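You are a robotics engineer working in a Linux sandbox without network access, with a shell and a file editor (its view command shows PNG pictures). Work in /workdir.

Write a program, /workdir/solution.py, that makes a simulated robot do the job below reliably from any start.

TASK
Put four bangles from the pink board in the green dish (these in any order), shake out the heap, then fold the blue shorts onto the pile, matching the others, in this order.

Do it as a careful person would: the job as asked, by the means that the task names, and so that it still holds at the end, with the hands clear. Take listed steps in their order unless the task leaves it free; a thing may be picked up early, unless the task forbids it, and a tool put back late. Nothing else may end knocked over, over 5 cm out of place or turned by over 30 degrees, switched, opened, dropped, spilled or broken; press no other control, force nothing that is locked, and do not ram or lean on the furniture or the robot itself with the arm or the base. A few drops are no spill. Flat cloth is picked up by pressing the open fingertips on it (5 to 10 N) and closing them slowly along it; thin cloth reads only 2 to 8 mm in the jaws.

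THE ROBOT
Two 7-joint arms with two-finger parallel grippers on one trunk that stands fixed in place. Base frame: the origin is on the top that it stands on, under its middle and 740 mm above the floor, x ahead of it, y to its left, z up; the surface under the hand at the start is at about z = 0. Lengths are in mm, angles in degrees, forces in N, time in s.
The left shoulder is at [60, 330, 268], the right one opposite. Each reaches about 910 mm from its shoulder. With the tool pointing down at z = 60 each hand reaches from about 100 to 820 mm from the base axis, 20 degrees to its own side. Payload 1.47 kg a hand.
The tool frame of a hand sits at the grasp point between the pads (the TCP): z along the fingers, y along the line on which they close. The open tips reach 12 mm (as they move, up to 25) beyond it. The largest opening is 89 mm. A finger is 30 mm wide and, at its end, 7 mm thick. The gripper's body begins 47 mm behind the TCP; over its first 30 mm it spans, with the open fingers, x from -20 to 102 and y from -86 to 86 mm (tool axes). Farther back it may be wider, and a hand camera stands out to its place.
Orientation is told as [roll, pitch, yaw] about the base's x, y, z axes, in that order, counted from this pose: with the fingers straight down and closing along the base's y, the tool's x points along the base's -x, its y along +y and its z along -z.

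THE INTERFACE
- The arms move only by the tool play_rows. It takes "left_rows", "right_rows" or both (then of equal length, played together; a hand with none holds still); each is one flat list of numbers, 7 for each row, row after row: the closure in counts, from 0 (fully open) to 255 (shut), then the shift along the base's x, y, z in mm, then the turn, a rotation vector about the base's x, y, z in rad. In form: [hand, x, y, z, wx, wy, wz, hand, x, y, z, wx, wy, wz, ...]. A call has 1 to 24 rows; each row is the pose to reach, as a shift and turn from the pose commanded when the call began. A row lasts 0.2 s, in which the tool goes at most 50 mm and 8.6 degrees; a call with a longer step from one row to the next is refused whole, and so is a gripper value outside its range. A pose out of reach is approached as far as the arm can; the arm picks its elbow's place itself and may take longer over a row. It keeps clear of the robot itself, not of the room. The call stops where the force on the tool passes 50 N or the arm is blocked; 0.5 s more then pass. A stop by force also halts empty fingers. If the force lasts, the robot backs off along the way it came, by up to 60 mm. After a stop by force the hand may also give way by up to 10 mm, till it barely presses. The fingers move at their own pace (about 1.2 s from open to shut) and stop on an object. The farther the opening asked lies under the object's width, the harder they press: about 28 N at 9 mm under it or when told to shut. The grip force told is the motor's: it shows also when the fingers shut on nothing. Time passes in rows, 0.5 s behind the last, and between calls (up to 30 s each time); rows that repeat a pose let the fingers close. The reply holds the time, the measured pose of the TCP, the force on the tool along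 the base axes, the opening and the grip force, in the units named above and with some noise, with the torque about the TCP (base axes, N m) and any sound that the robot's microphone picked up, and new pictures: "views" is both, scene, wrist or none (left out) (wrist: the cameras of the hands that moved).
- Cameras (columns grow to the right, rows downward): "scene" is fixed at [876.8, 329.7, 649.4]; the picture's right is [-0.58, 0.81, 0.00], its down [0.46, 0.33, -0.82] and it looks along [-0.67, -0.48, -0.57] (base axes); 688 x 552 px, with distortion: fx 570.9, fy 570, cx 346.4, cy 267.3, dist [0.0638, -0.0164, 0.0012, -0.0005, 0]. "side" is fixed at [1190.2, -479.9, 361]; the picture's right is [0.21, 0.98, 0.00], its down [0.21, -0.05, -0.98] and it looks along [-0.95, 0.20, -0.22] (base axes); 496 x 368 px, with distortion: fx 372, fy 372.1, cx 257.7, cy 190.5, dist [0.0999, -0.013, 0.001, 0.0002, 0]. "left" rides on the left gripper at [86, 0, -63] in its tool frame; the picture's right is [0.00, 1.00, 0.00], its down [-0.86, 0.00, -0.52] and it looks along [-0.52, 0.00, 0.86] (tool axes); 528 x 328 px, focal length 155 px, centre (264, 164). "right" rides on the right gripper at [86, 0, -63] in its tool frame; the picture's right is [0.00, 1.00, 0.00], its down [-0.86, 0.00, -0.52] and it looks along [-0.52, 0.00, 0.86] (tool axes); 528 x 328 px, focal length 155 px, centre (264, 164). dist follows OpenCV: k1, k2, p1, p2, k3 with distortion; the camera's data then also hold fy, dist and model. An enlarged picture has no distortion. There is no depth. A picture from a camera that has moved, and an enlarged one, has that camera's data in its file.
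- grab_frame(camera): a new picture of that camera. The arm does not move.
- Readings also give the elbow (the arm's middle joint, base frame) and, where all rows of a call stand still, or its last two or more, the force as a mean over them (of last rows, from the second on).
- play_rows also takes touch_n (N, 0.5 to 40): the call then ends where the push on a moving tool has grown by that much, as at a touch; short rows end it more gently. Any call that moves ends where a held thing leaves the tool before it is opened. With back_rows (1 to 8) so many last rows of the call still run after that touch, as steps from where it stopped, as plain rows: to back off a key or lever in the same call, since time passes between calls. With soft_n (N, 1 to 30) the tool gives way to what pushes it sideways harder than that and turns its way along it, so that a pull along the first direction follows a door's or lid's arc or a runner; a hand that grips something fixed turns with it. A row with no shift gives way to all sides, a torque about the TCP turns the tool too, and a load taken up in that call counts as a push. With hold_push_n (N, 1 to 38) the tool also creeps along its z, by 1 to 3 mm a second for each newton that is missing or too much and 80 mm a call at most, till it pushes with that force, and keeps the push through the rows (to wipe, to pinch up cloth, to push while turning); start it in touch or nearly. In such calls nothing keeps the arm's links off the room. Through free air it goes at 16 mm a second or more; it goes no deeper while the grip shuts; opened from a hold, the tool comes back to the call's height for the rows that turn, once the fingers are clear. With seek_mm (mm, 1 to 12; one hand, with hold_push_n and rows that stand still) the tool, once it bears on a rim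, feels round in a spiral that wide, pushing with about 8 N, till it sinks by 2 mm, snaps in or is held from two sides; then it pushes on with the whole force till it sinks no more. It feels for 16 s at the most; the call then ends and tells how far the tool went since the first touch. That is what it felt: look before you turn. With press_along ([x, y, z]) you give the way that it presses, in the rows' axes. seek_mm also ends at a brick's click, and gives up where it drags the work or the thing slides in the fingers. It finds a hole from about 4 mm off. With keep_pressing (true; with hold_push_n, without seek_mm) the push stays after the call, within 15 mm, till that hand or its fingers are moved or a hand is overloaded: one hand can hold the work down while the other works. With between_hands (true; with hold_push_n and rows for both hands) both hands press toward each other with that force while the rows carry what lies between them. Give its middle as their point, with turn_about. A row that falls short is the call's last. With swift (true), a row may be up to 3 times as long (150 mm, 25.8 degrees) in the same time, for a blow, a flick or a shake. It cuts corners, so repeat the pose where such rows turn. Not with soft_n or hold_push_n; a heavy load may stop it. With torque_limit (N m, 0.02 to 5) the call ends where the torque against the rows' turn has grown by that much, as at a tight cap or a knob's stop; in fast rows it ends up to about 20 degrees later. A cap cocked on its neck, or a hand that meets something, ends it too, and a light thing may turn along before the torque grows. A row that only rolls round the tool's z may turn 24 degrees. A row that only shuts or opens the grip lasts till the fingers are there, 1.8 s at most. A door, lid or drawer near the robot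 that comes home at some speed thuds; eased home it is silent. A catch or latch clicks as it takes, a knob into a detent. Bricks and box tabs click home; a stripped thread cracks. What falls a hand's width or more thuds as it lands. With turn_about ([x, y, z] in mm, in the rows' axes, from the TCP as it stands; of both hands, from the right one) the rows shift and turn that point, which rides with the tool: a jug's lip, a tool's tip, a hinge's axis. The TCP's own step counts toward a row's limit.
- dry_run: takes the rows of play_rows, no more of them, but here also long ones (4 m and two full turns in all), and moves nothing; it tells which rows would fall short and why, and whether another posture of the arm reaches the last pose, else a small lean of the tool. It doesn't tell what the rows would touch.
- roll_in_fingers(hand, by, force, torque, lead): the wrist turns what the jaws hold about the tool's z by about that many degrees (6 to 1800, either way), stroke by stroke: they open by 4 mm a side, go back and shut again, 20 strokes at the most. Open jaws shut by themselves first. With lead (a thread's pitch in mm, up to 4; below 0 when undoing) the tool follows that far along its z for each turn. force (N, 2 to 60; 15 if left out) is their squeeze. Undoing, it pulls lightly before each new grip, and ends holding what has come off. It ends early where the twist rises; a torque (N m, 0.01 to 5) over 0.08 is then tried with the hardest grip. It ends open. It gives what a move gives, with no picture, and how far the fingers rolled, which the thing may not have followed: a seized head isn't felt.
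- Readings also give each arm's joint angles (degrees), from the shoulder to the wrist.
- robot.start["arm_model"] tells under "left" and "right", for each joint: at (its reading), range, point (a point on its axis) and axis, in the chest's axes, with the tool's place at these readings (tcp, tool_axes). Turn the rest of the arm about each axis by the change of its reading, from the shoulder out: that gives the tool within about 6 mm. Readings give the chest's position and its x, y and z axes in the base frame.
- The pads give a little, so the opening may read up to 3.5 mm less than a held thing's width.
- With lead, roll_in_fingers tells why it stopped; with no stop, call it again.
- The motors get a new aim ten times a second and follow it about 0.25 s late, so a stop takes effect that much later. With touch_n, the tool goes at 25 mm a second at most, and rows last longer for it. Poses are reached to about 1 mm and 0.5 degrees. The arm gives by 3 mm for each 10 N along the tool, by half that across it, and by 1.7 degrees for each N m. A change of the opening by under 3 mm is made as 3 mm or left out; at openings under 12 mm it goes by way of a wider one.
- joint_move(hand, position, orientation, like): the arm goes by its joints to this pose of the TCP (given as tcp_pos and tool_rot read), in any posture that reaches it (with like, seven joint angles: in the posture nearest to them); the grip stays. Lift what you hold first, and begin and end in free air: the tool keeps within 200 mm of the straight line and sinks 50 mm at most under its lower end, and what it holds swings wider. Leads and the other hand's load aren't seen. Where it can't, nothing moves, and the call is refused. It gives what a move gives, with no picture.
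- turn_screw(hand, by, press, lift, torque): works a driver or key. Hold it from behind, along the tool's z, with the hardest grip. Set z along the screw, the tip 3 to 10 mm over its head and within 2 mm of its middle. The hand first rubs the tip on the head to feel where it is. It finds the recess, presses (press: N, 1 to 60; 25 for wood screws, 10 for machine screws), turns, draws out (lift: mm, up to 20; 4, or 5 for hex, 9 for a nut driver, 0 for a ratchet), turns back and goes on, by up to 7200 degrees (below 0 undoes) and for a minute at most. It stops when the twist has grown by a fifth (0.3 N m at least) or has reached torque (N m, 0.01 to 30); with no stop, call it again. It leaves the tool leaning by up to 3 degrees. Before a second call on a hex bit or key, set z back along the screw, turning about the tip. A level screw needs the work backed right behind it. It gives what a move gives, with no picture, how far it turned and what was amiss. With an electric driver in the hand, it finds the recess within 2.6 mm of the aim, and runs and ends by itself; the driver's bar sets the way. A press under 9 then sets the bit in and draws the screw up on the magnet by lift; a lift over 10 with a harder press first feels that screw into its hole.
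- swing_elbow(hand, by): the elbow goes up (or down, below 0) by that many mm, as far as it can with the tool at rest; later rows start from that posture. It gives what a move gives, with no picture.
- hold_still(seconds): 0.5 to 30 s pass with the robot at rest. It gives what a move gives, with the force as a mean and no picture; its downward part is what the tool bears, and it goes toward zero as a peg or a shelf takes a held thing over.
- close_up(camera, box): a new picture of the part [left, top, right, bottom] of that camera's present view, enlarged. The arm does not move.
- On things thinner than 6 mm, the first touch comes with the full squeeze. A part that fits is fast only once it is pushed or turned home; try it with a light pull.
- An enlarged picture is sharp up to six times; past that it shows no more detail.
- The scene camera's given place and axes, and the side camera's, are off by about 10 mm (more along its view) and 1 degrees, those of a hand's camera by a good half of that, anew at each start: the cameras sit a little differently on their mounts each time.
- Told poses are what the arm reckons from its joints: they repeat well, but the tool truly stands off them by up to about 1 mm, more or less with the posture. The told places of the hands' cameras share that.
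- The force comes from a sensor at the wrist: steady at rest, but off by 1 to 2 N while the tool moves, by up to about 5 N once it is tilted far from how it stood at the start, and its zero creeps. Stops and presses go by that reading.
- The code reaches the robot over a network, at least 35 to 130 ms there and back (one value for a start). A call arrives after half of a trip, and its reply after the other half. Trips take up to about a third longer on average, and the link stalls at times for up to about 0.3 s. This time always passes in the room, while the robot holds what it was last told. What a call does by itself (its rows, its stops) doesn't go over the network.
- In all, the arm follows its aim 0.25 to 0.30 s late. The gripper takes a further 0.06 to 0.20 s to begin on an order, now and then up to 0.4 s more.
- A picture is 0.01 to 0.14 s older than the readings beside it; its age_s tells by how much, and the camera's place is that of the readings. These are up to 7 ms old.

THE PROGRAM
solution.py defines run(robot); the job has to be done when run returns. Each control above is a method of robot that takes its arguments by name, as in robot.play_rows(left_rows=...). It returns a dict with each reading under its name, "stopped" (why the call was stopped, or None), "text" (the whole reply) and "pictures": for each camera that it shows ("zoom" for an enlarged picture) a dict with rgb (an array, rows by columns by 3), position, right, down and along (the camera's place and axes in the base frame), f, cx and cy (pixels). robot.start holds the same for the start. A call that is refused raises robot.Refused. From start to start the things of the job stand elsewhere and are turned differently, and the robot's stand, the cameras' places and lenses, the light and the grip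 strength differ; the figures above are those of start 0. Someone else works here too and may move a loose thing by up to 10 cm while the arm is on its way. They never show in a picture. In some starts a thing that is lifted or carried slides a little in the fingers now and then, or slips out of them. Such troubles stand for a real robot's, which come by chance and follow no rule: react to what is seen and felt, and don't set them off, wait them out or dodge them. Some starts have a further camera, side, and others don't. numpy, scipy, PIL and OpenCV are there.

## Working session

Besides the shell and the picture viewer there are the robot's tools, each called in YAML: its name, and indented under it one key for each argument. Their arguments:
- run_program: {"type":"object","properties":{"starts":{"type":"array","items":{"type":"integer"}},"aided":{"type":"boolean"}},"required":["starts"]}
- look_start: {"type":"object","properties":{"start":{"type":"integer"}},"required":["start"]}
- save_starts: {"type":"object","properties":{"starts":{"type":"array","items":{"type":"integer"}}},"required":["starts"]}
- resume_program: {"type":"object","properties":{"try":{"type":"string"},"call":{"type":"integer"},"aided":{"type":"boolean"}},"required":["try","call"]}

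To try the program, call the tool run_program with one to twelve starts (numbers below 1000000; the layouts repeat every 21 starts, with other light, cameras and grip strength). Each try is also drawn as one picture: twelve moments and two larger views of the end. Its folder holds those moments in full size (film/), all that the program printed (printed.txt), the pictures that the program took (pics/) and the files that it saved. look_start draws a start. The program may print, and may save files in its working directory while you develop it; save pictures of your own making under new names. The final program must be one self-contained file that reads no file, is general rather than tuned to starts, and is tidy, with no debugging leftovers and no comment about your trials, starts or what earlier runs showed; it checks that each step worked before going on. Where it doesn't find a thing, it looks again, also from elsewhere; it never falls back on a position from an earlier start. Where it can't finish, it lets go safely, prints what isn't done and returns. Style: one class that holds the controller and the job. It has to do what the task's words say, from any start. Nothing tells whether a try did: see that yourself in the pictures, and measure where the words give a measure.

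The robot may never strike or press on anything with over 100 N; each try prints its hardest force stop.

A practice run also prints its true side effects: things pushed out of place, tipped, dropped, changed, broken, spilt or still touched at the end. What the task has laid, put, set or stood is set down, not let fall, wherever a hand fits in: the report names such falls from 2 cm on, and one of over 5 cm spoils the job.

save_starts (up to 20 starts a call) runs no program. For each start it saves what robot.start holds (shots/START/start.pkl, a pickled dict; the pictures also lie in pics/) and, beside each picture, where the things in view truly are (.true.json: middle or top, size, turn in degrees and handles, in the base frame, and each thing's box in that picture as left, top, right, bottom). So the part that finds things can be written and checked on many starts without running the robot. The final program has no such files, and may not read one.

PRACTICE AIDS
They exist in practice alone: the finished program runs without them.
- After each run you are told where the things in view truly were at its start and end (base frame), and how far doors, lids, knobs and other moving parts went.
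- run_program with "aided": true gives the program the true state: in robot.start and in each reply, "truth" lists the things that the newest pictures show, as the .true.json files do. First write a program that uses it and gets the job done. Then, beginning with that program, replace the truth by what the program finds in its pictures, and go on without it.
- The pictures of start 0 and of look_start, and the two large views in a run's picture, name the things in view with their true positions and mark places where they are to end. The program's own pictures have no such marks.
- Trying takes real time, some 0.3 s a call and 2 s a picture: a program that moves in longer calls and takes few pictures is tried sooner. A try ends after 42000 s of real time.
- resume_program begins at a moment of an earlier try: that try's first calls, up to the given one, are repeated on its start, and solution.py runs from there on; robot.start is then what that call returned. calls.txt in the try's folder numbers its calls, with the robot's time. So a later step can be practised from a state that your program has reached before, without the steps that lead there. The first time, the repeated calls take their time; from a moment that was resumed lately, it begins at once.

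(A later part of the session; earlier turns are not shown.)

```bash
cd /workdir; sed -n 420,800p src/job.py
```

```text
        for view in views:
            things = self.find_dish(view, (450, -80), 400), self.find_pile(view, (260, 0), 340)
            for point in self.find_rings(view, (450, -120), 340) + [t[0] for t in things if t]:
                known = [k for k, mark in enumerate(marks) if np.linalg.norm(mark - point) < 30]
                if not known:
                    marks.append(point)
                sightings.append((view, known[0] if known else len(marks) - 1, self.pixels(view, point)))
        if not sightings:
            return
        marks = np.array(marks)

        def misfit(x):
            self.mount["right"], places = x[:6], x[6:].reshape(-1, 3)
            errors = [(self.pixels(view, places[k]) - pixel) / view["focal"] * 300
                      for view, k, pixel in sightings]
            return np.concatenate([*errors, x[:6] / [5, 5, 10, 0.7, 0.7, 0.7], (places - marks)[:, 2] / 3])

        start = np.concatenate([self.mount["right"], marks.ravel()])
        self.mount["right"] = least_squares(misfit, start, loss="soft_l1", f_scale=1.5, max_nfev=15).x[:6]

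    # The shorts in the pictures

    def cloth_outline(self, view, middle, reach, z=8.0):
        """The outline of the shorts, which lie z above the table or the pile."""
        image, first = self.plan(view, middle, reach, z)
        outline = self.border(self.denim(image), 4000)
        if outline is None:
            return None
        outline = np.column_stack([outline + first, np.zeros(len(outline))])
        origin = self.camera(view)[0]
        raised = outline + (at(origin, 0) - outline) * PILE_TOP / (origin[2] - z)
        return np.where(self.ground(raised)[:, None] > 0, raised, outline)

    def ground(self, points):
        """The height of the pile's top where points lie over it, and 0 elsewhere."""
        if self.pile is None:
            return np.zeros(np.shape(points)[:-1])
        corner, angle = self.pile
        along, across = ((np.asarray(points) - corner) @ unit(angle + a) for a in (180, 90))
        return PILE_TOP * ((along > -10) & (along < PILE_LENGTH + 10) & (across > -10) & (across < PILE_WIDTH))

    def band_likeness(self, view, tip, along, inward):
        """How much the cloth beside an edge looks like the waistband: stitched, and smooth else."""
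        s, t = np.meshgrid(np.arange(12.0, 62.0), np.arange(5.0, WAISTBAND + 15))
        strip = self.sample(view, at(tip, 8) + s[..., None] * along + t[..., None] * inward)
        if self.denim(strip).mean() < 0.9:
            return -2.0
        light = np.log(strip.sum(axis=2) + 0.05)
        above, line, below = light[20:-8], light[24:-4], light[28:]
        stitching = np.minimum(np.clip(above - line, -0.1, 0.1).mean(axis=1),
                               np.clip(below - line, -0.1, 0.1).mean(axis=1)).max()
        shading = np.ptp(np.percentile(cv2.medianBlur(light[:36], 5), [4, 96]))
        return min(stitching / 0.02, 1.5) - max(shading - 0.15, 0) / 0.15

    def waist_corners(self, view, outline):
        """Corners as (likeness to the waist's, tip, way of the waist, way of the side), best first."""
        found = []
        for index, angle in zip(*self.corners(outline, 18, 130)):
            for sign in (1, -1):
                around = np.roll(outline, -index, axis=0)
                waist, side = around[sign * np.arange(8, 66)], around[-sign * np.arange(8, 30)]
                along = unit(heading(waist[-15:].mean(axis=0) - waist[:15].mean(axis=0)))
                inward = np.cross(UP, along)
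                inward *= np.sign((side[-1] - around[0]) @ inward)
                tip = np.median(waist @ inward) * inward + np.median(side @ along) * along
                beside = np.array([[tip - 14 * along + 20 * inward, tip + 20 * along - 14 * inward]])
                if self.sample(view, beside).mean(axis=2).min() > 0.4:
                    likeness = (self.band_likeness(view, tip, along, inward)
                                + np.exp(-np.ptp(waist @ inward) / 5) - abs(angle - 95) / 40)
                    found.append((likeness, tip, along, inward))
        return sorted(found, key=lambda corner: -corner[0])

    def hanging(self, view):
        """Where a picture shows the hanging shorts, lit or in shade, and not the pale sky behind them."""
        light, over_blue, over_red = self.colours(view["rgb"])
        blue = (light > 0.1) & (over_red - over_blue > np.interp(light, (0.9, 1.3), (0.06, 0.08)))
        return cv2.morphologyEx((blue & (over_blue < -0.015)).astype(np.uint8), cv2.MORPH_CLOSE, np.ones((5, 5)))

    def find_free_corner(self, views):
        """The waist's other corner, where the silhouettes of the hanging shorts agree on a tip."""
        top = self.position("right")
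        sights = []
        for view in views:
            outline = self.border(self.hanging(view), 1500)
            if outline is None:
                continue
            distance = np.linalg.norm(view["origin"] - top + WAIST * UP)
            indices, angles = self.corners(outline, max(5, int(18 * view["focal"] / distance)), 145)
            tips = outline[indices]
            inside = np.all((tips > 4) & (tips < np.array(view["rgb"].shape[1::-1]) - 5), axis=1)
            if inside.any():
                sights.append((*self.rays(view, tips[inside]), np.minimum((160 - angles[inside]) / 60, 1)))
        best, corner = 0.85, None
        for (a, first, _), (b, second, _) in combinations(sights, 2):
            for ray in first:
                for other in second:
                    s, t = np.linalg.lstsq(np.stack([ray, -other], axis=1), b - a, rcond=None)[0]
                    point = (a + s * ray + b + t * other) / 2
                    if not (WAIST - 55 < top[2] - point[2] < WAIST + 5 and 40 < apart(point, top) < 160
                            and ray @ other < 0.96):
                        continue
                    support = sum(
                        np.max(weights * np.exp(-np.sum(np.cross(rays, point - origin) ** 2, axis=1) / 250))
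                        for origin, rays, weights in sights)
                    if support > best:
                        best, corner = support, point
        return corner

    @staticmethod
    def in_seam_terms(outline, waist, angle):
        """An outline in two columns: down the middle seam from the waist, and to the seam's left."""
        return (outline - waist) @ np.array([unit(angle), unit(angle + 90)]).T

    def find_seam(self, view, waist):
        """A point and the heading of the stitched line that runs forward from about the waist's middle."""
        levels, offsets = np.arange(50.0, 250.0, 2), np.arange(-64.0, 64.0)
        best = (0.0, None, None)
        for angle in range(-22, 23):
            points = at(waist, 4) + levels[:, None, None] * unit(angle) + offsets[:, None] * unit(angle + 90)
            light = np.log(cv2.blur(self.sample(view, points).sum(axis=2), (1, 5)) + 0.05)
            darkness = np.minimum(light[:, :-8], light[:, 8:]) - light[:, 4:-4]
            score = np.clip(darkness, -0.02, 0.03).mean(axis=0)
            if score.max() > best[0]:
                best = score.max(), waist + offsets[4 + score.argmax()] * unit(angle + 90), angle
        return best[1:] if best[0] > 0.008 else None

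    def measure_open(self, view):
        """The waist's middle, the seam's heading and the outline in their terms, or None."""
        outline = self.cloth_outline(view, (380, -380), 450)
        if outline is None:
            return None
        rear = np.percentile(outline[:, 0], 8)
        right, left = self.sides(outline, rear + 70)
        seam = self.find_seam(view, np.array([rear, (left - right) / 2, 0]))
        if seam is None:
            return None
        waist, angle = seam
        along, across = self.in_seam_terms(outline, waist, angle).T
        on_waist = (np.abs(across) < 50) & (along < 100)
        if on_waist.sum() < 50:
            return None
        waist = waist + np.median(along[on_waist]) * unit(angle)
        shape = self.in_seam_terms(outline, waist, angle)
        if min(self.sides(shape, 40)) < 135 or min(self.sides(shape, RISE + 50)) < 180:
            return None
        return waist, angle, shape

    @staticmethod
    def sides(shape, level):
        """How far an outline in the seam's terms reaches to the right and to the left at a level."""
        beyond = shape[:, 0] > level
        cut = shape[beyond != np.roll(beyond, 1), 1]
        return (-cut.min(), cut.max()) if len(cut) else (0.0, 0.0)

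    @staticmethod
    def between_legs(shape, lowest):
        """The lowest level at which the fingers span the gap between the legs; its middle and width."""
        contour = shape.astype(np.float32)
        for level in np.arange(lowest, RISE, -10):
            bare = [across for across in range(-70, 71)
                    if cv2.pointPolygonTest(contour, (float(level), across), False) < 0]
            if len(bare) < 68:
                return level, np.mean(bare or [0]), len(bare)
        raise RuntimeError("the legs lie too far apart")

    def measure_halved(self, view):
        """Where the two folds are to meet, the middle fold's heading, the width there and at most."""
        outline = self.cloth_outline(view, (380, -330), 400, z=15.0)
        if outline is None:
            return None
        rear = np.percentile(outline[:, 0], 3)
        cuts = [outline[np.abs(outline[:, 0] - rear - s) < 3] for s in range(40, 290, 20)]
        if min(len(cut) for cut in cuts) < 2:
            return None
        edge = np.array([cut[cut[:, 1].argmin()] for cut in cuts])
        angle = np.degrees(np.arctan(np.polyfit(edge[:, 0], edge[:, 1], 1)[0]))
        relative = outline - edge.mean(axis=0)
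        along, across = relative @ unit(angle), relative @ unit(angle + 90)
        on_waist = (along < -60) & (across > 25) & (across < WAIST / 2 - 35)
        if on_waist.sum() < 50:
            return None
        fold = np.median(along[on_waist]) + PILE_LENGTH
        cut, band = (across[np.abs(along - s) < 8] for s in (fold, fold - PILE_LENGTH + 30))
        if min(len(cut), len(band)) < 2 or not (220 < np.ptp(cut) < 320 and 120 < np.ptp(band) < 235):
            return None
        corner = edge.mean(axis=0) + fold * unit(angle) + cut.min() * unit(angle + 90)
        return corner, angle, np.ptp(cut), across.max() - cut.min()

    def measure_folded(self, view):
        """How far the shorts reach beyond the pile's front, rear, right and left edges, or None."""
        corner, angle = self.pile
        image, first = self.plan(view, corner, 450, PILE_TOP + 10)
        outline = self.border(self.denim(image), 4000)
        if outline is None:
            return None
        along, across = self.in_seam_terms(np.insert(outline + first, 2, 0, axis=1), corner, angle).T
        return np.array([along.max(), -PILE_LENGTH - along.min(), -across.min(), across.max() - PILE_WIDTH])

    # The bangles

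    def survey(self, first):
        """Look over the board from several places; give the bangles that lie outside the dish."""
        places = [((420, -270), 300, 150), ((370, 30), 380, 190), ((480, -50), 220, 260)]
        views = [self.overlook(*place) for place in places]
        if first:
            self.calibrate(views)
        self.locate_pile(views)
        sighted = [dish for dish in (self.find_dish(view, (450, -80), 400) for view in views) if dish]
        if not sighted:
            raise RuntimeError("the dish is not in sight")
        self.dish = sighted[0]
        self.inspect_dish()
        loose = []
        for view in views:
            for ring in self.find_rings(view, (380, -200), 450):
                if not self.in_dish(ring) and all(apart(ring, other) > 35 for other in loose):
                    loose.append(ring)
        return loose

    def locate_pile(self, views):
        """Note where the pile lies, if that is not known yet or it has been moved."""
        sighted = [pile for pile in (self.find_pile(view, (260, 0), 340) for view in views) if pile]
        if sighted:
            pile = tuple(np.median(part, axis=0) for part in zip(*sighted))
            if self.pile is None or apart(pile[0], self.pile[0]) > 10 or abs(pile[1] - self.pile[1]) > 3:
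                self.pile = pile

    def in_dish(self, point, margin=0.0):
        middle, angle = self.dish
        return max(abs((point - middle) @ unit(angle + a)) for a in (0, 90)) < DISH_SIDE / 2 - margin

    def seated(self, ring):
        """Whether a bangle lies flat in the dish and leaves room there for the others."""
        return self.in_dish(ring, RING_RADIUS + 2) and apart(ring, self.dish[0]) > 25

    def inspect_dish(self):
        """Look at the dish from right above it, and note where bangles lie in it."""
        for height in (170, 300):
            spin = wrap(heading(self.dish[0][:2] - SHOULDER["right"]) + 180, 180)
            view = self.overlook(self.dish[0], height, spin, size=1.8 * height)
            dish = self.find_dish(view, self.dish[0], 220)
            if dish:
                self.dish = dish
                self.stored = [ring - dish[0] for ring in self.find_rings(view, dish[0], 120)
                               if self.in_dish(ring)]
                return
        raise RuntimeError("the dish is not where it was")

    def clearance(self, point, rings):
        """The distance from a point to the nearest thing on the board."""
        boxes = [(*self.dish, [DISH_SIDE / 2, DISH_SIDE / 2])]
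        if self.pile:
            corner, angle = self.pile
            middle = corner - PILE_LENGTH / 2 * unit(angle) + PILE_WIDTH / 2 * unit(angle + 90)
            boxes.append((middle, angle, [PILE_LENGTH / 2 + 12, PILE_WIDTH / 2 + 12]))
        gaps = [apart(point, ring) - RING_RADIUS - 3 for ring in rings]
        for middle, angle, half in boxes:
            local = np.abs([(point - middle) @ unit(angle + a) for a in (0, 90)])
            gaps.append(np.linalg.norm(np.maximum(local - half, 0)))
        return min(gaps)

    def take_bangle(self, ring, rings, side, spin):
        """Pinch a bangle's wall; side is where the hand is to be of it once it is turned to spin."""
        for _ in range(3):
            others = [other for other in rings if apart(other, ring) > 35]
            bearing = heading(ring[:2] - SHOULDER["right"])
            turn = max((t for t in range(-180, 180, 15) if 25 < spin + t - bearing < 335),
                       key=lambda t: min(self.clearance(ring + 50 * unit(side + t), others), 34) - abs(t) / 40)
            self.opening["right"] = 30.0
            self.travel("right", at(ring + RING_RADIUS * unit(side + turn), 105), spin + turn)
            rings = [seen for seen in self.find_rings(self.view("right"), ring, 170) if not self.seated(seen)]
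            expected, ring = ring, min(rings, key=lambda seen: apart(seen, ring), default=None)
            if ring is None:
                return False
            if apart(ring, expected) < 12:
                break
        else:
            return False
        wall = ring + RING_RADIUS * unit(side + turn)
        self.move("right", at(wall, 56), step=30)
        self.move("right", at(wall, 16), step=10, touch_n=3)
        if self.position("right")[2] < 38:
            self.shift("right", 7 * UP)
            self.jaws(["right"], 0.0)
        self.move("right", at(wall, 80), step=30)
        return self.holds("right")

    def set_bangle(self, cell, spin):
        """Set the held bangle down in the corner of the dish that lies at heading cell."""
        for _ in range(3):
            middle, angle = self.dish
            turn = wrap(angle + 45 - cell, 0, 90)
            place = middle + (46 - RING_RADIUS) * unit(cell + turn)
            self.follow(self.turning_way("right", at(place, 80), spin + turn), rest=1)
            self.require_hold("right")
            dish = self.find_dish(self.view("right"), middle, 220)
            if not dish or apart(dish[0], middle) > 16:
                self.shift("right", 130 * UP, rest=1)
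                dish = self.find_dish(self.view("right"), middle, 260)
                self.shift("right", -130 * UP)
            if not dish or apart(dish[0], middle) < 16:
                break
            self.dish = dish
        for nudge in (0, -5, 5, 0):
            spot = place + nudge * unit(cell + turn)
            self.move("right", at(spot, 70))
            self.move("right", at(spot, 24), step=7, touch_n=3)
            if self.position("right")[2] < 48:
                break
        self.jaws(["right"], 20.0)
        self.move("right", at(spot, 100), step=40)

    def store_bangles(self):
        loose = self.survey(first=True)
        for count in range(5 * BANGLES):
            middle, angle = self.dish
            stored = [middle + offset for offset in self.stored]
            astray = [ring for ring in stored if not self.seated(ring) and count < 3 * BANGLES]
            if len(stored) >= BANGLES and not astray:
                return
            if not astray and not loose:
                loose = self.survey(first=False)
                continue
            ring = astray[0] if astray else loose.pop(int(np.argmin([apart(ring, middle) for ring in loose])))
            cell = max((angle + a for a in (45, 135, -45, -135)), key=lambda a: min(
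                [apart(middle + 46 * unit(a), other) for other in stored if other is not ring] + [55]))
            spin = wrap(cell - 90, 215, 180)
            try:
                if self.take_bangle(ring, loose, cell + 180, spin):
                    self.set_bangle(cell, spin)
            except self.troubles as trouble:
                print("with a bangle:", trouble)
                self.release("right")
            self.inspect_dish()
        raise RuntimeError(f"only {len(self.stored)} bangles are in the dish")

    # The shorts

    def find_shorts(self):
        """A view of the shorts from right above them, and their outline in it."""
        for middle in ((230, -640), (400, -400), (350, -50)):
            outline = self.cloth_outline(self.overlook(middle, 420), middle, 450)
            if outline is not None:
                middle = (outline.min(axis=0) + outline.max(axis=0)) / 2
                size = np.ptp(outline, axis=0).max() + 120
                view = self.overlook(middle, np.clip(size - 80, 260, 440), size=size)
                outline = self.cloth_outline(view, middle, 420)
            if outline is not None:
                return view, outline
        raise RuntimeError("the shorts are not in sight")

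    def within_reach(self, point):
        """Whether the right hand can pinch at a point without meeting anything else."""
        return (205 < apart(point, SHOULDER["right"]) < 700 and -100 < point[0] < TABLE_FRONT - 25
                and self.clearance(point, []) > 25)

    def corner_grips(self, view, outline, least):
        """Place, spin and handedness for pinching what may be an end of the waistband, best first."""
        grips = []
        for likeness, tip, along, down in self.waist_corners(view, outline):
            spot = tip + (1 + BITE / 2) * along + 22 * down
            bearing = heading(spot[:2] - SHOULDER["right"])
            spin = np.clip(wrap(heading(-down), bearing + 180), bearing + 10, bearing + 350)
            if likeness > least and self.within_reach(spot):
                grips.append((spot, spin, np.sign(np.cross(down, along)[2])))
        return grips

    def pick_corner(self, view, outline):
        """Pinch an end of the waistband with the right hand; give its handedness, or 0 if none shows."""
        for spot, spin, _ in self.corner_grips(view, outline, least=0.8)[:3]:
            for _ in range(3):
                self.travel("right", at(spot, 150), spin)
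                view = self.view("right", at(spot, 0), 300)
                outline = self.cloth_outline(view, spot, 200)
                grips = [] if outline is None else self.corner_grips(view, outline, least=1.15)
                if not grips:
                    break
                expected, (spot, spin, handed) = spot, grips[0]
                if apart(spot, expected) < 15:
                    self.pinch({"right": (spot, tool(spin))}, BITE, 20, inward=6 * handed * unit(spin - 90))
                    return handed
```

```bash
cd /workdir; sed -n 800,1150p src/job.py
```

```text
                    return handed
        return 0

    def draw_out(self, view, outline):
        """Slide the shorts outward if an end of the waistband lies too near the right arm's foot."""
        foot = at(SHOULDER["right"], 0)
        for likeness, tip, _, _ in self.waist_corners(view, outline):
            spots = self.inner_spots(outline)
            if likeness > 0.8 and apart(tip, foot) < 225 and tip[1] < foot[1] - 80 and spots:
                spot = min(spots, key=lambda spot: apart(spot, tip))
                return self.slide(spot, heading(spot - foot) + 150, spot + (0, -90, 0))

    def inner_spots(self, outline):
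        """Places a little inside the outline of the shorts which the right hand can reach."""
        middle = outline.mean(axis=0)
        contour = outline[:, :2].astype(np.float32)
        spots = [point + inset * unit(heading(middle - point)) for point in outline[::10] for inset in (32, 70)]
        return [spot for spot in spots if self.within_reach(spot)
                and cv2.pointPolygonTest(contour, spot[:2].tolist(), True) > 20]

    def pick_anywhere(self, outline):
        """Pinch the shorts with the right hand, as far as may be from where it last let go of them."""
        middle = outline.mean(axis=0)
        away = middle if self.let_go is None else self.let_go
        spot = max(self.inner_spots(outline), key=lambda spot: apart(spot, away), default=middle)
        spin = heading(spot[:2] - SHOULDER["right"]) + 150
        self.travel("right", at(spot, 220), spin)
        self.pinch({"right": (spot, tool(spin))}, 50.0, 40)

    def lift(self, middle):
        """Draw the shorts straight up from where they lie, so that they come to hang uncurled."""
        bearing = heading(middle[:2] - SHOULDER["right"])
        above = at(SHOULDER["right"], 620 + self.ground(middle))
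        above += np.clip(apart(middle, above), 350, 430) * unit(bearing)
        self.shift("right", 125 * UP + 30 * unit(heading(middle - self.position("right"))))
        spin = np.clip(self.spin("right"), bearing + 10, bearing + 350)
        self.move("right", above, tool(spin, 25, bearing), step=40, rest=3)
        self.require_hold("right")

    def hang(self, spin):
        """Bring the hanging shorts in front of the left hand, and turn them to spin."""
        self.follow(self.turning_way("right", HANGER, spin, 25, 0), step=40)
        self.now = self.robot.hold_still(seconds=2.5)
        self.require_hold("right")

    def look_for_free_corner(self):
        self.opening["left"] = OPEN
        views = []
        for place, lean, toward in (((560, -245, 220), 100, -100), ((480, -180, 220), 100, -100),
                                    ((380, -170, 220), 100, -90)):
            self.move("left", place, tool(toward + 180, lean, toward), rest=1)
            views.append(self.view("left"))
        return self.find_free_corner(views)

    def take_free_corner(self, handed):
        """Sight the waistband's other end from the side, turn it toward the left hand and take it."""
        untried = [150 + handed * turn for turn in (-45, 10, 65, -100)]
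        spin = untried.pop(0)
        for _ in range(8):
            self.hang(spin)
            corner = self.look_for_free_corner()
            if corner is None:
                if not untried:
                    break
                spin = untried.pop(0)
                continue
            top = self.position("right")
            outward = wrap(heading(corner - top), 158)
            if abs(outward - 158) > 26:
                spin = np.clip(wrap(spin + 158 - outward, 180), 40, 325)
                continue
            self.hang(max(spin + 110 - outward, 0))
            corner = at(top + apart(corner, top) * unit(110), corner[2])
            ahead = unit(-78)
            self.follow([{"left": (corner + s * ahead + z * UP, tool(102, 108, -78))}
                         for s, z in ((-75, -30), (10, -30), (10, 15))], step=30, rest=1)
            self.shut(["left"])
            if self.holds("left"):
                return
            self.jaws(["left"], OPEN)
            self.shift("left", -120 * ahead)
        raise RuntimeError("the waistband's other end was not caught")

    def stretch_and_shake(self):
        """Draw the waistband taut between the hands and shake the shorts out."""
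        self.follow([{"left": ((420, -280, 530), tool(90, 50, -90)),
                      "right": ((420, -590, 530), tool(180, 30, -30))}], step=40)
        while self.force("right")[1] - self.force("left")[1] < 5:
            self.require_hold(*HANDS)
            if self.span() > WAIST + 30:
                raise RuntimeError("the hands do not hold the waistband's ends")
            self.shift("right", np.array([0, -12, 0]))
        if self.span() < WAIST - 70:
            raise RuntimeError("the hands do not hold the waistband's ends")
        poses = self.poses(HANDS)
        self.play([{hand: (p + [x, 0, z], r) for hand, (p, r) in poses.items()}
                   for x, z in ((35, 0), (-35, -35)) * 3 + ((0, 0), (0, 0))], swift=True)
        self.require_hold(*HANDS)

    def span(self):
        return float(np.linalg.norm(self.position("left") - self.position("right")))

    def lay_open(self):
        """Hang the shorts beyond the table's edge and draw them over it, waist first, past the dish."""
        angle = np.clip((self.dish[0][1] - 50) / 7, -7, -2)
        span = self.span() - 4
        end = np.array([188.0, -488.0, 0.0])

        def line(ahead, z, turned, left, right):
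            middle = at(end + ahead * unit(angle) + span / 2 * unit(angle + 90), z)
            across = span / 2 * unit(turned + 90)
            return {"left": (middle + across, tool(*left)), "right": (middle - across, tool(*right))}

        out = (110, 65, -50), (180, 35, -20)
        self.follow([line(462, 500, 0, *out)], step=40, rest=2)
        self.require_hold(*HANDS)
        last = line(0, 42, angle, (90, 18, -70), (180 + angle, 15, 165))
        if self.clearance(last["left"][0], []) < 45:
            last["left"][0][2] += PILE_TOP
        self.follow([line(482, 200, 0, *out), line(255, 130, angle, (100, 38, -65), (185, 10, 0)), last],
                    step=40)
        self.require_hold(*HANDS)
        self.jaws(HANDS, 50.0)
        self.follow([{"left": (self.position("left") + [10, 45, 130], None),
                      "right": (self.position("right") + [50, -20, 150], None)}])
        self.stand_by()

    def stand_by(self):
        self.opening["left"] = OPEN
        self.travel("left", (350, 130, 280), 150, rest=0)

    def park(self):
        self.opening["left"] = OPEN
        if apart(self.position("left"), (330, 330)) > 20:
            self.travel("left", (330, 330, 380), 60, rest=0)

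    def halve(self, waist, angle, shape):
        """Lift the shorts by the waistband's middle and both legs' inner seams, and lay them halved."""
        level, middle, gap = self.between_legs(shape, min(RISE + 115, TABLE_FRONT - 24 - waist[0]))
        legs = waist + level * unit(angle) + middle * unit(angle + 90)
        right, left = self.sides(shape, 40)
        band = (waist + max(30, 228 - waist[0]) * unit(angle)
                + np.clip((left - right) / 2 + 5, 0, 25) * unit(angle + 90))
        rotation = tool(180 + angle)
        self.opening.update(left=70.0, right=88.0)
        self.travel("right", at(legs, 130), 180 + angle, rest=0)
        self.close_gap(legs, rotation, gap)
        self.shift("right", 80 * UP)
        self.by_joints("right", (330, -660, 250), 180, rotation)
        self.move("left", at(band + [30, 120, 0], 130), rotation)
        self.pinch({"left": (band, rotation)}, 70.0)
        self.move("left", at(band, 40), tool(180 + angle, 24, angle - 90), step=20)
        self.move("right", at(legs, 130))
        self.pinch({"right": (legs, rotation)}, 88.0)
        length = apart(band, legs)

        def ridge(y, z, turned, left, right):
            point = np.array([232.0, y, z])
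            return {"left": (point, tool(180 + turned, left, turned - 90)),
                    "right": (point + length * unit(turned), tool(180 + turned, right, turned + 90))}

        self.follow([ridge(band[1] + 30, 180, angle, 25, 0), ridge(-170, 370, 0, 20, 0)], step=30, rest=2)
        self.require_hold(*HANDS)
        self.follow([ridge(-90, 310, 0, 15, 0), ridge(-215, 165, -3, 20, 15), ridge(-355, 62, -6, 30, 40)], step=25)
        self.require_hold(*HANDS)
        self.jaws(HANDS, 30.0)
        self.follow([{"left": (self.position("left") + [0, 35, 45], None),
                      "right": (self.position("right") + [0, -50, 40], None)},
                     {"left": (self.position("left") + [30, 200, 120], None),
                      "right": (self.position("right") + [0, -60, 200], None)}], step=30)
        self.stand_by()

    def close_gap(self, point, rotation, gap):
        """Draw the two legs together with a stroke of the right hand's fingers."""
        self.touch("right", point, rotation)
        self.jaws(["right"], max(80 - gap, 16), hold_push_n=6, press_along=[0, 0, -1])
        self.jaws(["right"], self.opening["right"] + 4)
        self.move("right", at(point, 70))
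        self.opening["right"] = 88.0

    def slide_aside(self):
        """Slide the halved shorts off the board, on which a pinch misses layers; measure them there."""
        goal = np.array([440.0, -528.0, 0.0])
        for _ in range(3):
            fold, angle, *widths = self.look_halved()
            if apart(fold, goal) < 35:
                return fold, angle, *widths
            self.slide(fold - 25 * unit(angle) + 28 * unit(angle + 90), 90 + angle, goal + [-25, 28, 0], -angle)
        raise RuntimeError("the halved shorts do not slide")

    def fold_onto_pile(self, fold, angle, width, widest):
        """Lift the halved shorts by the line of the cross fold and lay them on the pile.

        The line is skewed a little, so that the legs fan out to the pile's width. The waistband
        comes down behind the pile and is drawn onto it, which smooths its corners.
        """
        inset, skew = 25.0, -np.clip((309 - widest) / 6.5, 1.5, 5)
        short = 17 - 4.5 * skew
        start = fold - short * unit(angle) + inset * unit(angle + 90)
        angle += skew
        spots = {"left": start + (width - inset - 48) * unit(angle + 90), "right": start}
        turns = {"left": tool(90 + angle, 22, angle - 90), "right": tool(90 + angle)}
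        self.opening.update(left=85.0, right=85.0)
        self.travel("right", at(start, 160), 90 + angle, rest=0)
        self.move("left", at(spots["left"], 130), turns["left"])
        self.pinch({hand: (spot, turns[hand]) for hand, spot in spots.items()}, 85.0,
                   least=7.0, inward=9 * unit(angle - 90))
        span = self.span() - 3

        def line(point, z, turned, lean):
            leant = tool(90 + turned, lean, 180 + turned)
            return {"left": (at(point + span * unit(turned + 90), z), leant), "right": (at(point, z), leant)}

        self.follow([line(start + [-30, 60, 0], 130, angle, 0), line((350, -300, 0), 355, angle, 0)], step=35)
        self.require_hold(*HANDS)
        corner, angle = self.pile
        ahead, turned = unit(angle), angle + skew
        front = corner + (inset + 12) * unit(angle + 90) - (short - 7) * ahead
        rear = front - min(PILE_LENGTH - 10 - short, front[0] - 100) * ahead
        room = next(s for s in range(0, 200, 5) if apart(rear + s * ahead, SHOULDER["right"]) > 152)
        rear, askew = rear + room * ahead, turned + np.degrees(room / span)
        self.follow([line(rear + 110 * ahead, 360, turned, 25)], step=35)
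        self.follow([line(rear, 340, askew, 50)], step=20, rest=5)
        self.require_hold(*HANDS)
        self.follow([line(rear, 278, askew, 50), line(front - 68 * ahead, 105, turned, 55),
                     line(front, 70, turned, 55)], step=25, rest=1)
        self.jaws(HANDS, 36.0)
        self.follow([{hand: (self.position(hand) + s * ahead + z * UP, None) for hand in HANDS}
                     for s, z in ((55, 25), (60, 140))], step=20)
        self.park()

    def look_at_pile(self):
        corner, angle = self.pile or (np.array([380.0, -130.0, 0.0]), 0.0)
        return self.overlook(corner - 120 * unit(angle) + 140 * unit(angle + 90), 380, size=620)

    def put_down(self):
        """Lay out on the table what a hand still holds up of the shorts, and let go."""
        raised = [hand for hand in HANDS if self.holds(hand) and self.position(hand)[2] > 110]
        for hand in HANDS:
            if hand not in raised[-1:]:
                self.jaws([hand], 50.0)
                self.move(hand, at(self.position(hand), max(self.position(hand)[2], 200)))
        if raised == ["left"]:
            self.travel("right", (380, -720, 300), 150)
            self.follow([{"left": (place, tool(90, lean, -90))} for place, lean in
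                         (((480, -300, 560), 60), ((540, -400, 420), 55), ((300, -330, 90), 35))], step=40)
        else:
            self.park()
        if "right" in raised:
            self.move("right", at(self.position("right"), max(self.position("right")[2], 450)), step=40)
            self.follow(self.turning_way("right", (435, -400, 680), 140, 35, 0), step=40, rest=5)
            self.move("right", (-10, -680, 50), tool(100), step=40)
        for hand in raised[-1:]:
            self.let_go = self.position(hand)
            self.jaws([hand], 50.0)
            self.shift(hand, 150 * UP)
        self.park()

    def shake_out(self):
        """Find an end of the waistband, laying the shorts out anew till one shows, and shake them."""
        for _ in range(8):
            for look in range(2):
                view, outline = self.find_shorts()
                middle = (outline.min(axis=0) + outline.max(axis=0)) / 2
                handed = self.pick_corner(view, outline)
                if handed:
                    self.let_go = None
                    self.lift(middle)
                    self.take_free_corner(handed)
                    return self.stretch_and_shake()
                if look == 0:
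                    self.draw_out(view, outline)
            self.pick_anywhere(outline)
            self.lift(middle)
            self.put_down()
        raise RuntimeError("no end of the waistband shows")

    def look_open(self):
        lying = self.measure_open(self.overlook((390, -340), 420, size=800))
        if lying is None:
            raise RuntimeError("the shorts do not lie open")
        return lying

    def look_halved(self):
        halved = self.measure_halved(self.overlook((390, -370), 380, size=640))
        if halved is None:
            raise RuntimeError("the halves do not lie together")
        return halved

    def fold_once(self):
        self.shake_out()
        self.lay_open()
        self.halve(*self.look_open())
        halved = self.slide_aside()
        self.locate_pile([self.look_at_pile()])
        self.fold_onto_pile(*halved)
        edges = self.measure_folded(self.look_at_pile())
        if edges is None or edges.max() > 22 or np.abs([*edges, edges[:2].sum(), edges[2:].sum()]).max() > 28:
            raise RuntimeError("the fold does not match the pile")

    def fold_shorts(self):
        if self.pile is None:
            self.locate_pile([self.look_at_pile()])
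        if self.pile is None:
            raise RuntimeError("the pile is not in sight")
        for attempt in range(ATTEMPTS):
            try:
                if attempt:
                    self.put_down()
                return self.fold_once()
            except self.troubles as trouble:
                print("with the shorts:", trouble)
        raise RuntimeError("no attempt at the shorts came out right")

    # The whole job

    def release(self, hand):
        """Lower what a hand holds until it rests, let go and rise."""
        if self.holds(hand):
            self.move(hand, at(self.position(hand), 30), step=10, touch_n=3)
        self.jaws([hand], 30.0)
        self.move(hand, at(self.position(hand), max(self.position(hand)[2], 140)))

    def give_up(self):
        """Lay down whatever is held and leave both hands open and clear."""
        laying = [self.put_down] if len(self.stored) >= BANGLES else []
        for step in laying + [partial(self.release, hand) for hand in HANDS]:
            try:
                step()
            except self.troubles as trouble:
                print("while letting go:", trouble)

    def run(self):
        undone = ["putting the bangles in the dish", "folding the shorts onto the pile"]
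        try:
            self.view("left")
            self.park()
            for step in (self.store_bangles, self.fold_shorts):
                step()
                undone.pop(0)
        except self.troubles as trouble:
            self.give_up()
            print(f"Not done: {' and '.join(undone)} ({trouble}).")
        else:
            print("The bangles are in the dish and the shorts lie folded on the pile.")


def run(robot):
    Job(robot).run()
```

```bash
cd /workdir; cat src/dev.py; cat src/x0.py; cat tools/jb.py; cat tmp/m1.py; cat tools/w2.py; ls runs/052_start35 | head -80
```

```text
# ---- development shim ----
import builtins, pickle, time, traceback
def I(a): return np.round(np.array(a, float)).astype(int).tolist()
def print(*a):
    with open("log.txt", "a") as f: builtins.print(*a, file=f)
def which(robot):
    if "scene" not in (robot.start.get("pictures") or {}): return -1
    key = robot.start["pictures"]["scene"]["position"]
    T = {0:(876,329),1:(1043,-297),2:(858,-542),3:(752,-605),4:(780,-446),5:(755,334),6:(687,-925),7:(804,-461),8:(1015,-163),9:(879,-343),10:(1001,-700),11:(1215,164),12:(847,240),13:(881,134),14:(1028,-487),15:(1040,-2),16:(857,87),17:(858,238),18:(1154,-987),19:(846,264)}
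    return min(T, key=lambda k: abs(T[k][0] - key[0]) + abs(T[k][1] - key[1]))

class Spy:
    def __init__(s, robot): s.r = robot; s.start = robot.start; s.Refused = robot.Refused; s.truth = {}; s.n = 0; s.tag = ""; s.calls = 0; s.job = None; s.learn(robot.start)
    def learn(s, r):
        T = r.get("truth") or []
        for name in {t["name"] for t in T}: s.truth[name] = [t for t in T if t["name"] == name]
    def __getattr__(s, name):
        def call(**kw):
            r = getattr(s.r, name)(**kw); s.calls += 1
            if name in ("grab_frame", "close_up"):
                s.learn(r); s.n += 1
                pic = next(iter(r["pictures"].values()))
                pickle.dump({"pic": pic, "truth": r.get("truth"), "cam": kw["camera"], "mount": s.job.mount, "white": s.job.white, "now": {k: v for k, v in s.job.now.items() if k not in ("pictures", "truth")}, "pile": s.job.pile}, open("%02d_%s.pkl" % (s.n, s.tag), "wb"))
            elif name == "joint_move": print("  joint_move", kw["hand"], I(s.job.now[kw["hand"] + "_joint angles"]), "->", I(r[kw["hand"] + "_joint angles"]), r["stopped"])
            elif r.get("stopped") and "changed by" not in r["stopped"]: print("  STOP", r["stopped"][:120])
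            return r
        return call

class Dev(Job):
    def __init__(s, robot):
        super().__init__(Spy(robot)); s.robot.job = s; s.v = which(robot)
    def T(s, name):
        for k, v in s.robot.truth.items():
            if k.startswith(name): return v
    def say(s, tag, hands=HANDS):
        L = s.now
        print(tag, "#%d t=%.0f" % (s.robot.calls, L["time"]), *["| %s p%s f%s g%.1f/%.0f q%s" % (h[0], I(L[h + "_tcp_pos"]), I(L[h + "_force"]), L[h + "_finger_gap"], L[h + "_grasp_force"], I(L[h + "_joint angles"])) for h in hands])
    def show(s, tag, snap=None):
        if snap: s.robot.grab_frame(camera=snap)
        t = s.T("blue")
        if t: t = t[0]; print("  ", tag, "own", I(t["own_corners"]), "neck", I(t["neck"]), "open", t["lies_open"], "top", t["top_z"], "box", I(t["corners"]))
    def jaws(s, hands, *o, **k):
        if s.robot.tag in ("take_bangle", "set_bangle"): print("   jaws", o, "at", I(s.position("right")), s.gap("right"))
        elif o[-1] > 8: s.say("  opening", hands)
        super().jaws(hands, *o, **k)
        if o[-1] == 0 and s.robot.tag != "take_bangle": s.say("  shut", hands)
    def calibrate(s, views):
        t = time.process_time(); super().calibrate(views); print("  mount", s.mount["right"].round(1), "cpu %.1f" % (time.process_time() - t))
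    def survey(s, first):
        r = super().survey(first)
        if s.T("bangle"):
            B = [np.array(t["centre"]) for t in s.robot.start["truth"] if t["name"] == "bangle"]
            P = s.T("folded cream")[0]; pc = np.array(P["centre"]) + 140 * unit(P["yaw"] - 90) - 159.5 * unit(P["yaw"])
            print("  rings err", [I(min((x - b for b in B), key=np.linalg.norm)[:2]) for x in r], "pile err", s.pile and (I((s.pile[0] - pc)[:2]), round(s.pile[1] - P["yaw"] + 90, 1)))
        else: print("  rings", I(r), "pile", s.pile)
        return r
    def inspect_dish(s):
        super().inspect_dish()
        print("  dish", I(s.dish[0][:2] - (s.T("green")[0]["centre"][:2] if s.T("green") else 0)), "stored", [I(r[:2]) for r in s.stored])
    def waist_corners(s, view, outline):
        r = super().waist_corners(view, outline); W = np.array(s.T("blue")[0]["own_corners"][3]) if s.T("blue") else 0
        print("  corners", [(round(float(c[0]), 2), I((c[1] - W)[:2]), round(heading(c[3]))) for c in r[:2]]); return r
    def find_free_corner(s, views):
        r = super().find_free_corner(views)
        print("  W2", r is not None and I(r), "true", s.T("blue") and s.T("blue")[0]["own_corners"][2]); return r
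    def measure_open(s, view):
        r = super().measure_open(view); print("  open", r and (I(r[0]), round(r[1], 1), [I(s.sides(r[2], l)) for l in (40, 335)])); s.show("flat"); return r
    def measure_halved(s, view):
        r = super().measure_halved(view); print("  halved", r and (I(r[0]), I(r[1:]))); s.show("halved"); return r
    def measure_folded(s, view):
        r = super().measure_folded(view); print("  folded", r is not None and I(r), "pile", I(s.pile[0]), round(s.pile[1], 1)); s.show("end", "scene"); return r

def traced(name):
    inner = getattr(Dev, name)
    def f(s, *a, **k):
        old, s.robot.tag = s.robot.tag, name
        try: return inner(s, *a, **k)
        finally:
            if name not in ("take_bangle", "set_bangle", "survey"): s.say(name)
            s.robot.tag = old
    setattr(Dev, name, f)
for name in "survey take_bangle set_bangle store_bangles pick_corner lift pick_anywhere put_down fold_once take_free_corner stretch_and_shake lay_open close_gap halve slide slide_aside fold_onto_pile fold_shorts".split(): traced(name)

def run(robot):
    job = Exp(robot)
    try: job.run()
    except Exception: print("END", traceback.format_exc()[-600:] if "RuntimeError" not in traceback.format_exc() else traceback.format_exc().splitlines()[-1])

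import os, glob, json
class Exp(Dev):
    pass
    def recall(s, run):
        """State of an earlier try from its last picture; variant from the queue."""
        fs = sorted(glob.glob("/workdir/runs/%s/*.pkl" % run), key=os.path.getmtime)
        D = pickle.load(open(fs[-1], "rb")); s.mount = D["mount"]; s.white = D["white"]; s.pile = D["pile"]
        t = [t for t in json.load(open(glob.glob("/workdir/shots/%d/pics/*scene*.true.json" % (s.start % 21))[0]))["things"] if t["name"].startswith("green")][0]
        s.dish = (at(t["centre"], 30), wrap(t["yaw"], 0, 90))
        for h in HANDS: s.opening[h] = 0.0 if s.now[h + "_grasp_force"] > 2 else s.gap(h)
    def snap(s, *cams):
        for c in cams: s.robot.grab_frame(camera=c)
    def zoom(s, p, size=260, cam="scene"):
        if not hasattr(s, "fixed"): s.fixed = {}
        c = s.fixed.get(cam) or s.fixed.setdefault(cam, s.robot.grab_frame(camera=cam)["pictures"][cam])
        q = np.array([c[k] for k in ("right", "down", "along")]) @ (np.array(p, float) - c["position"]); m = q[:2] / q[2] * c["f"] + [c["cx"], c["cy"]]; h = c["f"] * size / 2 / q[2]
        H, W = c["rgb"].shape[:2]; m = np.clip(m, 20, [W - 20, H - 20])
        old, s.robot.tag = s.robot.tag, "zoom"; s.robot.close_up(camera=cam, box=I([*np.maximum(m - h, 0), *np.minimum(m + h, [W, H])])); s.robot.tag = old
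    def require_hold(s, *hands):
        if s.robot.tag in ("fold_onto_pile", "halve"): s.say("  carry"); s.show("carry", "scene")
        super().require_hold(*hands)
    def close_gap(s, p, r, gap):
        print("  gap", gap, I(p)); super().close_gap(p, r, gap)
    def run(s):
        here = os.getcwd().split("/")[-1]; s.n = int(here[:3]); s.start = int(here.split("start")[1])
import sys,glob,pickle,cv2,numpy as np
sys.path[:0]=['/workdir/tools','/workdir/src']
from mont import mont
import job as J
from job import *
class R: start={}; Refused=KeyError
def files(run,tag): return sorted(glob.glob(f'/workdir/runs/{run}/*_{tag}.pkl'),key=lambda f:int(f.split('/')[-1].split('_')[0]))
def load(f):
    D=pickle.load(open(f,'rb'));j=Job(R);j.mount=D['mount'];j.white=D['white'];j.now=D['now'];j.pile=D.get('pile')
    v=j.balanced(D['pic'],D['cam']);t=[t for t in D['truth'] or [] if t['name'].startswith('blue')]
    return j,v,(t[0] if t else None),D
def show(im,txt='',gain=None):
    im=im[...,::-1];im=np.clip(im*(gain or 230/np.percentile(im,99)),0,255).astype('u1').copy();cv2.putText(im,txt,(3,12),0,.4,(0,255,255));return im
def I(a): return np.round(np.array(a,float)).astype(int).tolist()
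import sys;sys.path[:0]=['/workdir/tools']
from jb import *
from w2 import triples
T=dict(triples());out=[]
for n in sys.argv[1:]:
    for f in T[n]:
        j,v,t,D=load(f);raw=D['pic']['rgb'][:,150:450,::-1].copy()
        m=(j.hanging(v) if hasattr(j,'hanging') else j.denim(v['rgb'])&(v['rgb'].mean(2)<1))[:,150:450]
        cs=cv2.findContours(m.astype('u1'),cv2.RETR_LIST,cv2.CHAIN_APPROX_NONE)[0]
        raw=cv2.resize(raw[:240],None,fx=1,fy=1);cv2.drawContours(raw,cs,-1,(0,0,255),1);cv2.putText(raw,n,(3,12),0,.4,(0,255,255))
        if t: cv2.circle(raw,tuple(I(j.pixels(v,np.array(t['own_corners'][2]))-[150,0])),4,(0,255,0),1)
        out.append(raw[:,30:])
mont(out,'tmp/a.png',6)
import sys;sys.path[:0]=['/workdir/tools']
from jb import *
import os
# w2.py: the free corner's finder on all saved triples
def triples():
    for d in sorted(glob.glob('/workdir/runs/0[3-9]*_start*')):
        R=d.split('/')[-1]
        if int(R[:3])<34: continue
        fs=files(R,'take_free_corner')
        for k in range(len(fs)//3):
            yield R.replace('start','')+':%d'%k,fs[3*k:3*k+3]
if __name__=='__main__':
    res=[]
    for name,fs in triples():
        L=[load(f) for f in fs];j=L[-1][0];T=[l[2] for l in L if l[2]]
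        if not T or any(l[3]['cam']!='left' for l in L): continue
        top=j.position('right');W=[np.array(p) for p in T[-1]['own_corners'][2:]];W.sort(key=lambda p:np.linalg.norm(p-top))
        if np.linalg.norm(W[0]-top)>70: continue
        c=j.find_free_corner([l[1] for l in L]);psi=wrap(heading(W[1]-top),150)
        res.append((name,round(psi),round(apart(W[1],top)),round(top[2]-W[1][2]),None if c is None else I(c-W[1]),None if c is None else round(np.linalg.norm(c-W[1]))))
    for r in sorted(res,key=lambda r:r[1]):
        if len(sys.argv)>1 or (r[5] is None and 120<r[1]<195) or (r[5] or 0)>20: print(*r)
    print(len(res),'good',sum(r[5] is not None and r[5]<=20 for r in res),'bad',sum((r[5] or 0)>20 for r in res),'median',np.median([r[4] for r in res if r[5] is not None and r[5]<=20],axis=0))
01_.pkl
02_survey.pkl
03_survey.pkl
04_survey.pkl
05_survey.pkl
06_survey.pkl
07_take_bangle.pkl
08_set_bangle.pkl
09_set_bangle.pkl
10_store_bangles.pkl
11_store_bangles.pkl
12_take_bangle.pkl
13_set_bangle.pkl
14_store_bangles.pkl
15_store_bangles.pkl
16_take_bangle.pkl
17_set_bangle.pkl
18_set_bangle.pkl
19_store_bangles.pkl
20_store_bangles.pkl
21_take_bangle.pkl
22_set_bangle.pkl
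23_set_bangle.pkl
24_store_bangles.pkl
25_store_bangles.pkl
26_fold_once.pkl
27_fold_once.pkl
28_fold_once.pkl
29_pick_corner.pkl
30_pick_corner.pkl
31_take_free_corner.pkl
32_take_free_corner.pkl
33_take_free_corner.pkl
34_take_free_corner.pkl
35_take_free_corner.pkl
36_take_free_corner.pkl
37_take_free_corner.pkl
38_take_free_corner.pkl
39_take_free_corner.pkl
40_take_free_corner.pkl
41_take_free_corner.pkl
42_take_free_corner.pkl
43_fold_once.pkl
44_fold_once.pkl
45_fold_once.pkl
46_pick_corner.pkl
47_pick_corner.pkl
48_take_free_corner.pkl
49_take_free_corner.pkl
50_take_free_corner.pkl
51_take_free_corner.pkl
52_take_free_corner.pkl
53_take_free_corner.pkl
54_take_free_corner.pkl
55_take_free_corner.pkl
56_take_free_corner.pkl
57_take_free_corner.pkl
58_take_free_corner.pkl
59_take_free_corner.pkl
60_fold_once.pkl
61_fold_once.pkl
62_fold_once.pkl
63_pick_corner.pkl
64_pick_corner.pkl
65_take_free_corner.pkl
66_take_free_corner.pkl
67_take_free_corner.pkl
68_take_free_corner.pkl
69_take_free_corner.pkl
70_take_free_corner.pkl
71_take_free_corner.pkl
72_take_free_corner.pkl
73_take_free_corner.pkl
74_take_free_corner.pkl
75_take_free_corner.pkl
76_take_free_corner.pkl
77_fold_once.pkl
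78_fold_once.pkl
79_fold_once.pkl
80_pick_corner.pkl
```

```bash
cd /workdir; python tmp/m1.py 052_35:0 052_35:1 052_35:2 052_35:3 052_35:4 052_35:5; grep -n "W2" runs/052_start*/log.txt | cut -c1-80
```

```text
runs/052_start21/log.txt:26:  W2 [329, -398, 292] true None
runs/052_start22/log.txt:29:  W2 [334, -413, 296] true None
runs/052_start25/log.txt:32:  W2 [321, -394, 299] true None
runs/052_start27/log.txt:28:  W2 [322, -411, 291] true None
runs/052_start31/log.txt:27:  W2 [335, -369, 299] true None
runs/052_start32/log.txt:27:  W2 [341, -385, 287] true None
runs/052_start33/log.txt:26:  W2 [350, -387, 290] true None
runs/052_start34/log.txt:37:  W2 [321, -407, 294] true None
runs/052_start35/log.txt:27:  W2 False true None
runs/052_start35/log.txt:28:  W2 False true None
runs/052_start35/log.txt:29:  W2 False true None
runs/052_start35/log.txt:30:  W2 False true None
runs/052_start35/log.txt:44:  W2 False true None
runs/052_start35/log.txt:45:  W2 False true None
runs/052_start35/log.txt:46:  W2 False true None
runs/052_start35/log.txt:47:  W2 False true None
runs/052_start35/log.txt:61:  W2 False true None
runs/052_start35/log.txt:62:  W2 False true None
runs/052_start35/log.txt:63:  W2 False true None
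runs/052_start35/log.txt:64:  W2 False true None
runs/052_start35/log.txt:78:  W2 False true None
runs/052_start35/log.txt:79:  W2 False true None
runs/052_start35/log.txt:80:  W2 False true None
runs/052_start35/log.txt:81:  W2 False true None
runs/052_start36/log.txt:27:  W2 [340, -367, 296] true None
runs/052_start37/log.txt:27:  W2 [340, -387, 289] true None
runs/052_start38/log.txt:25:  W2 [324, -397, 284] true None
```

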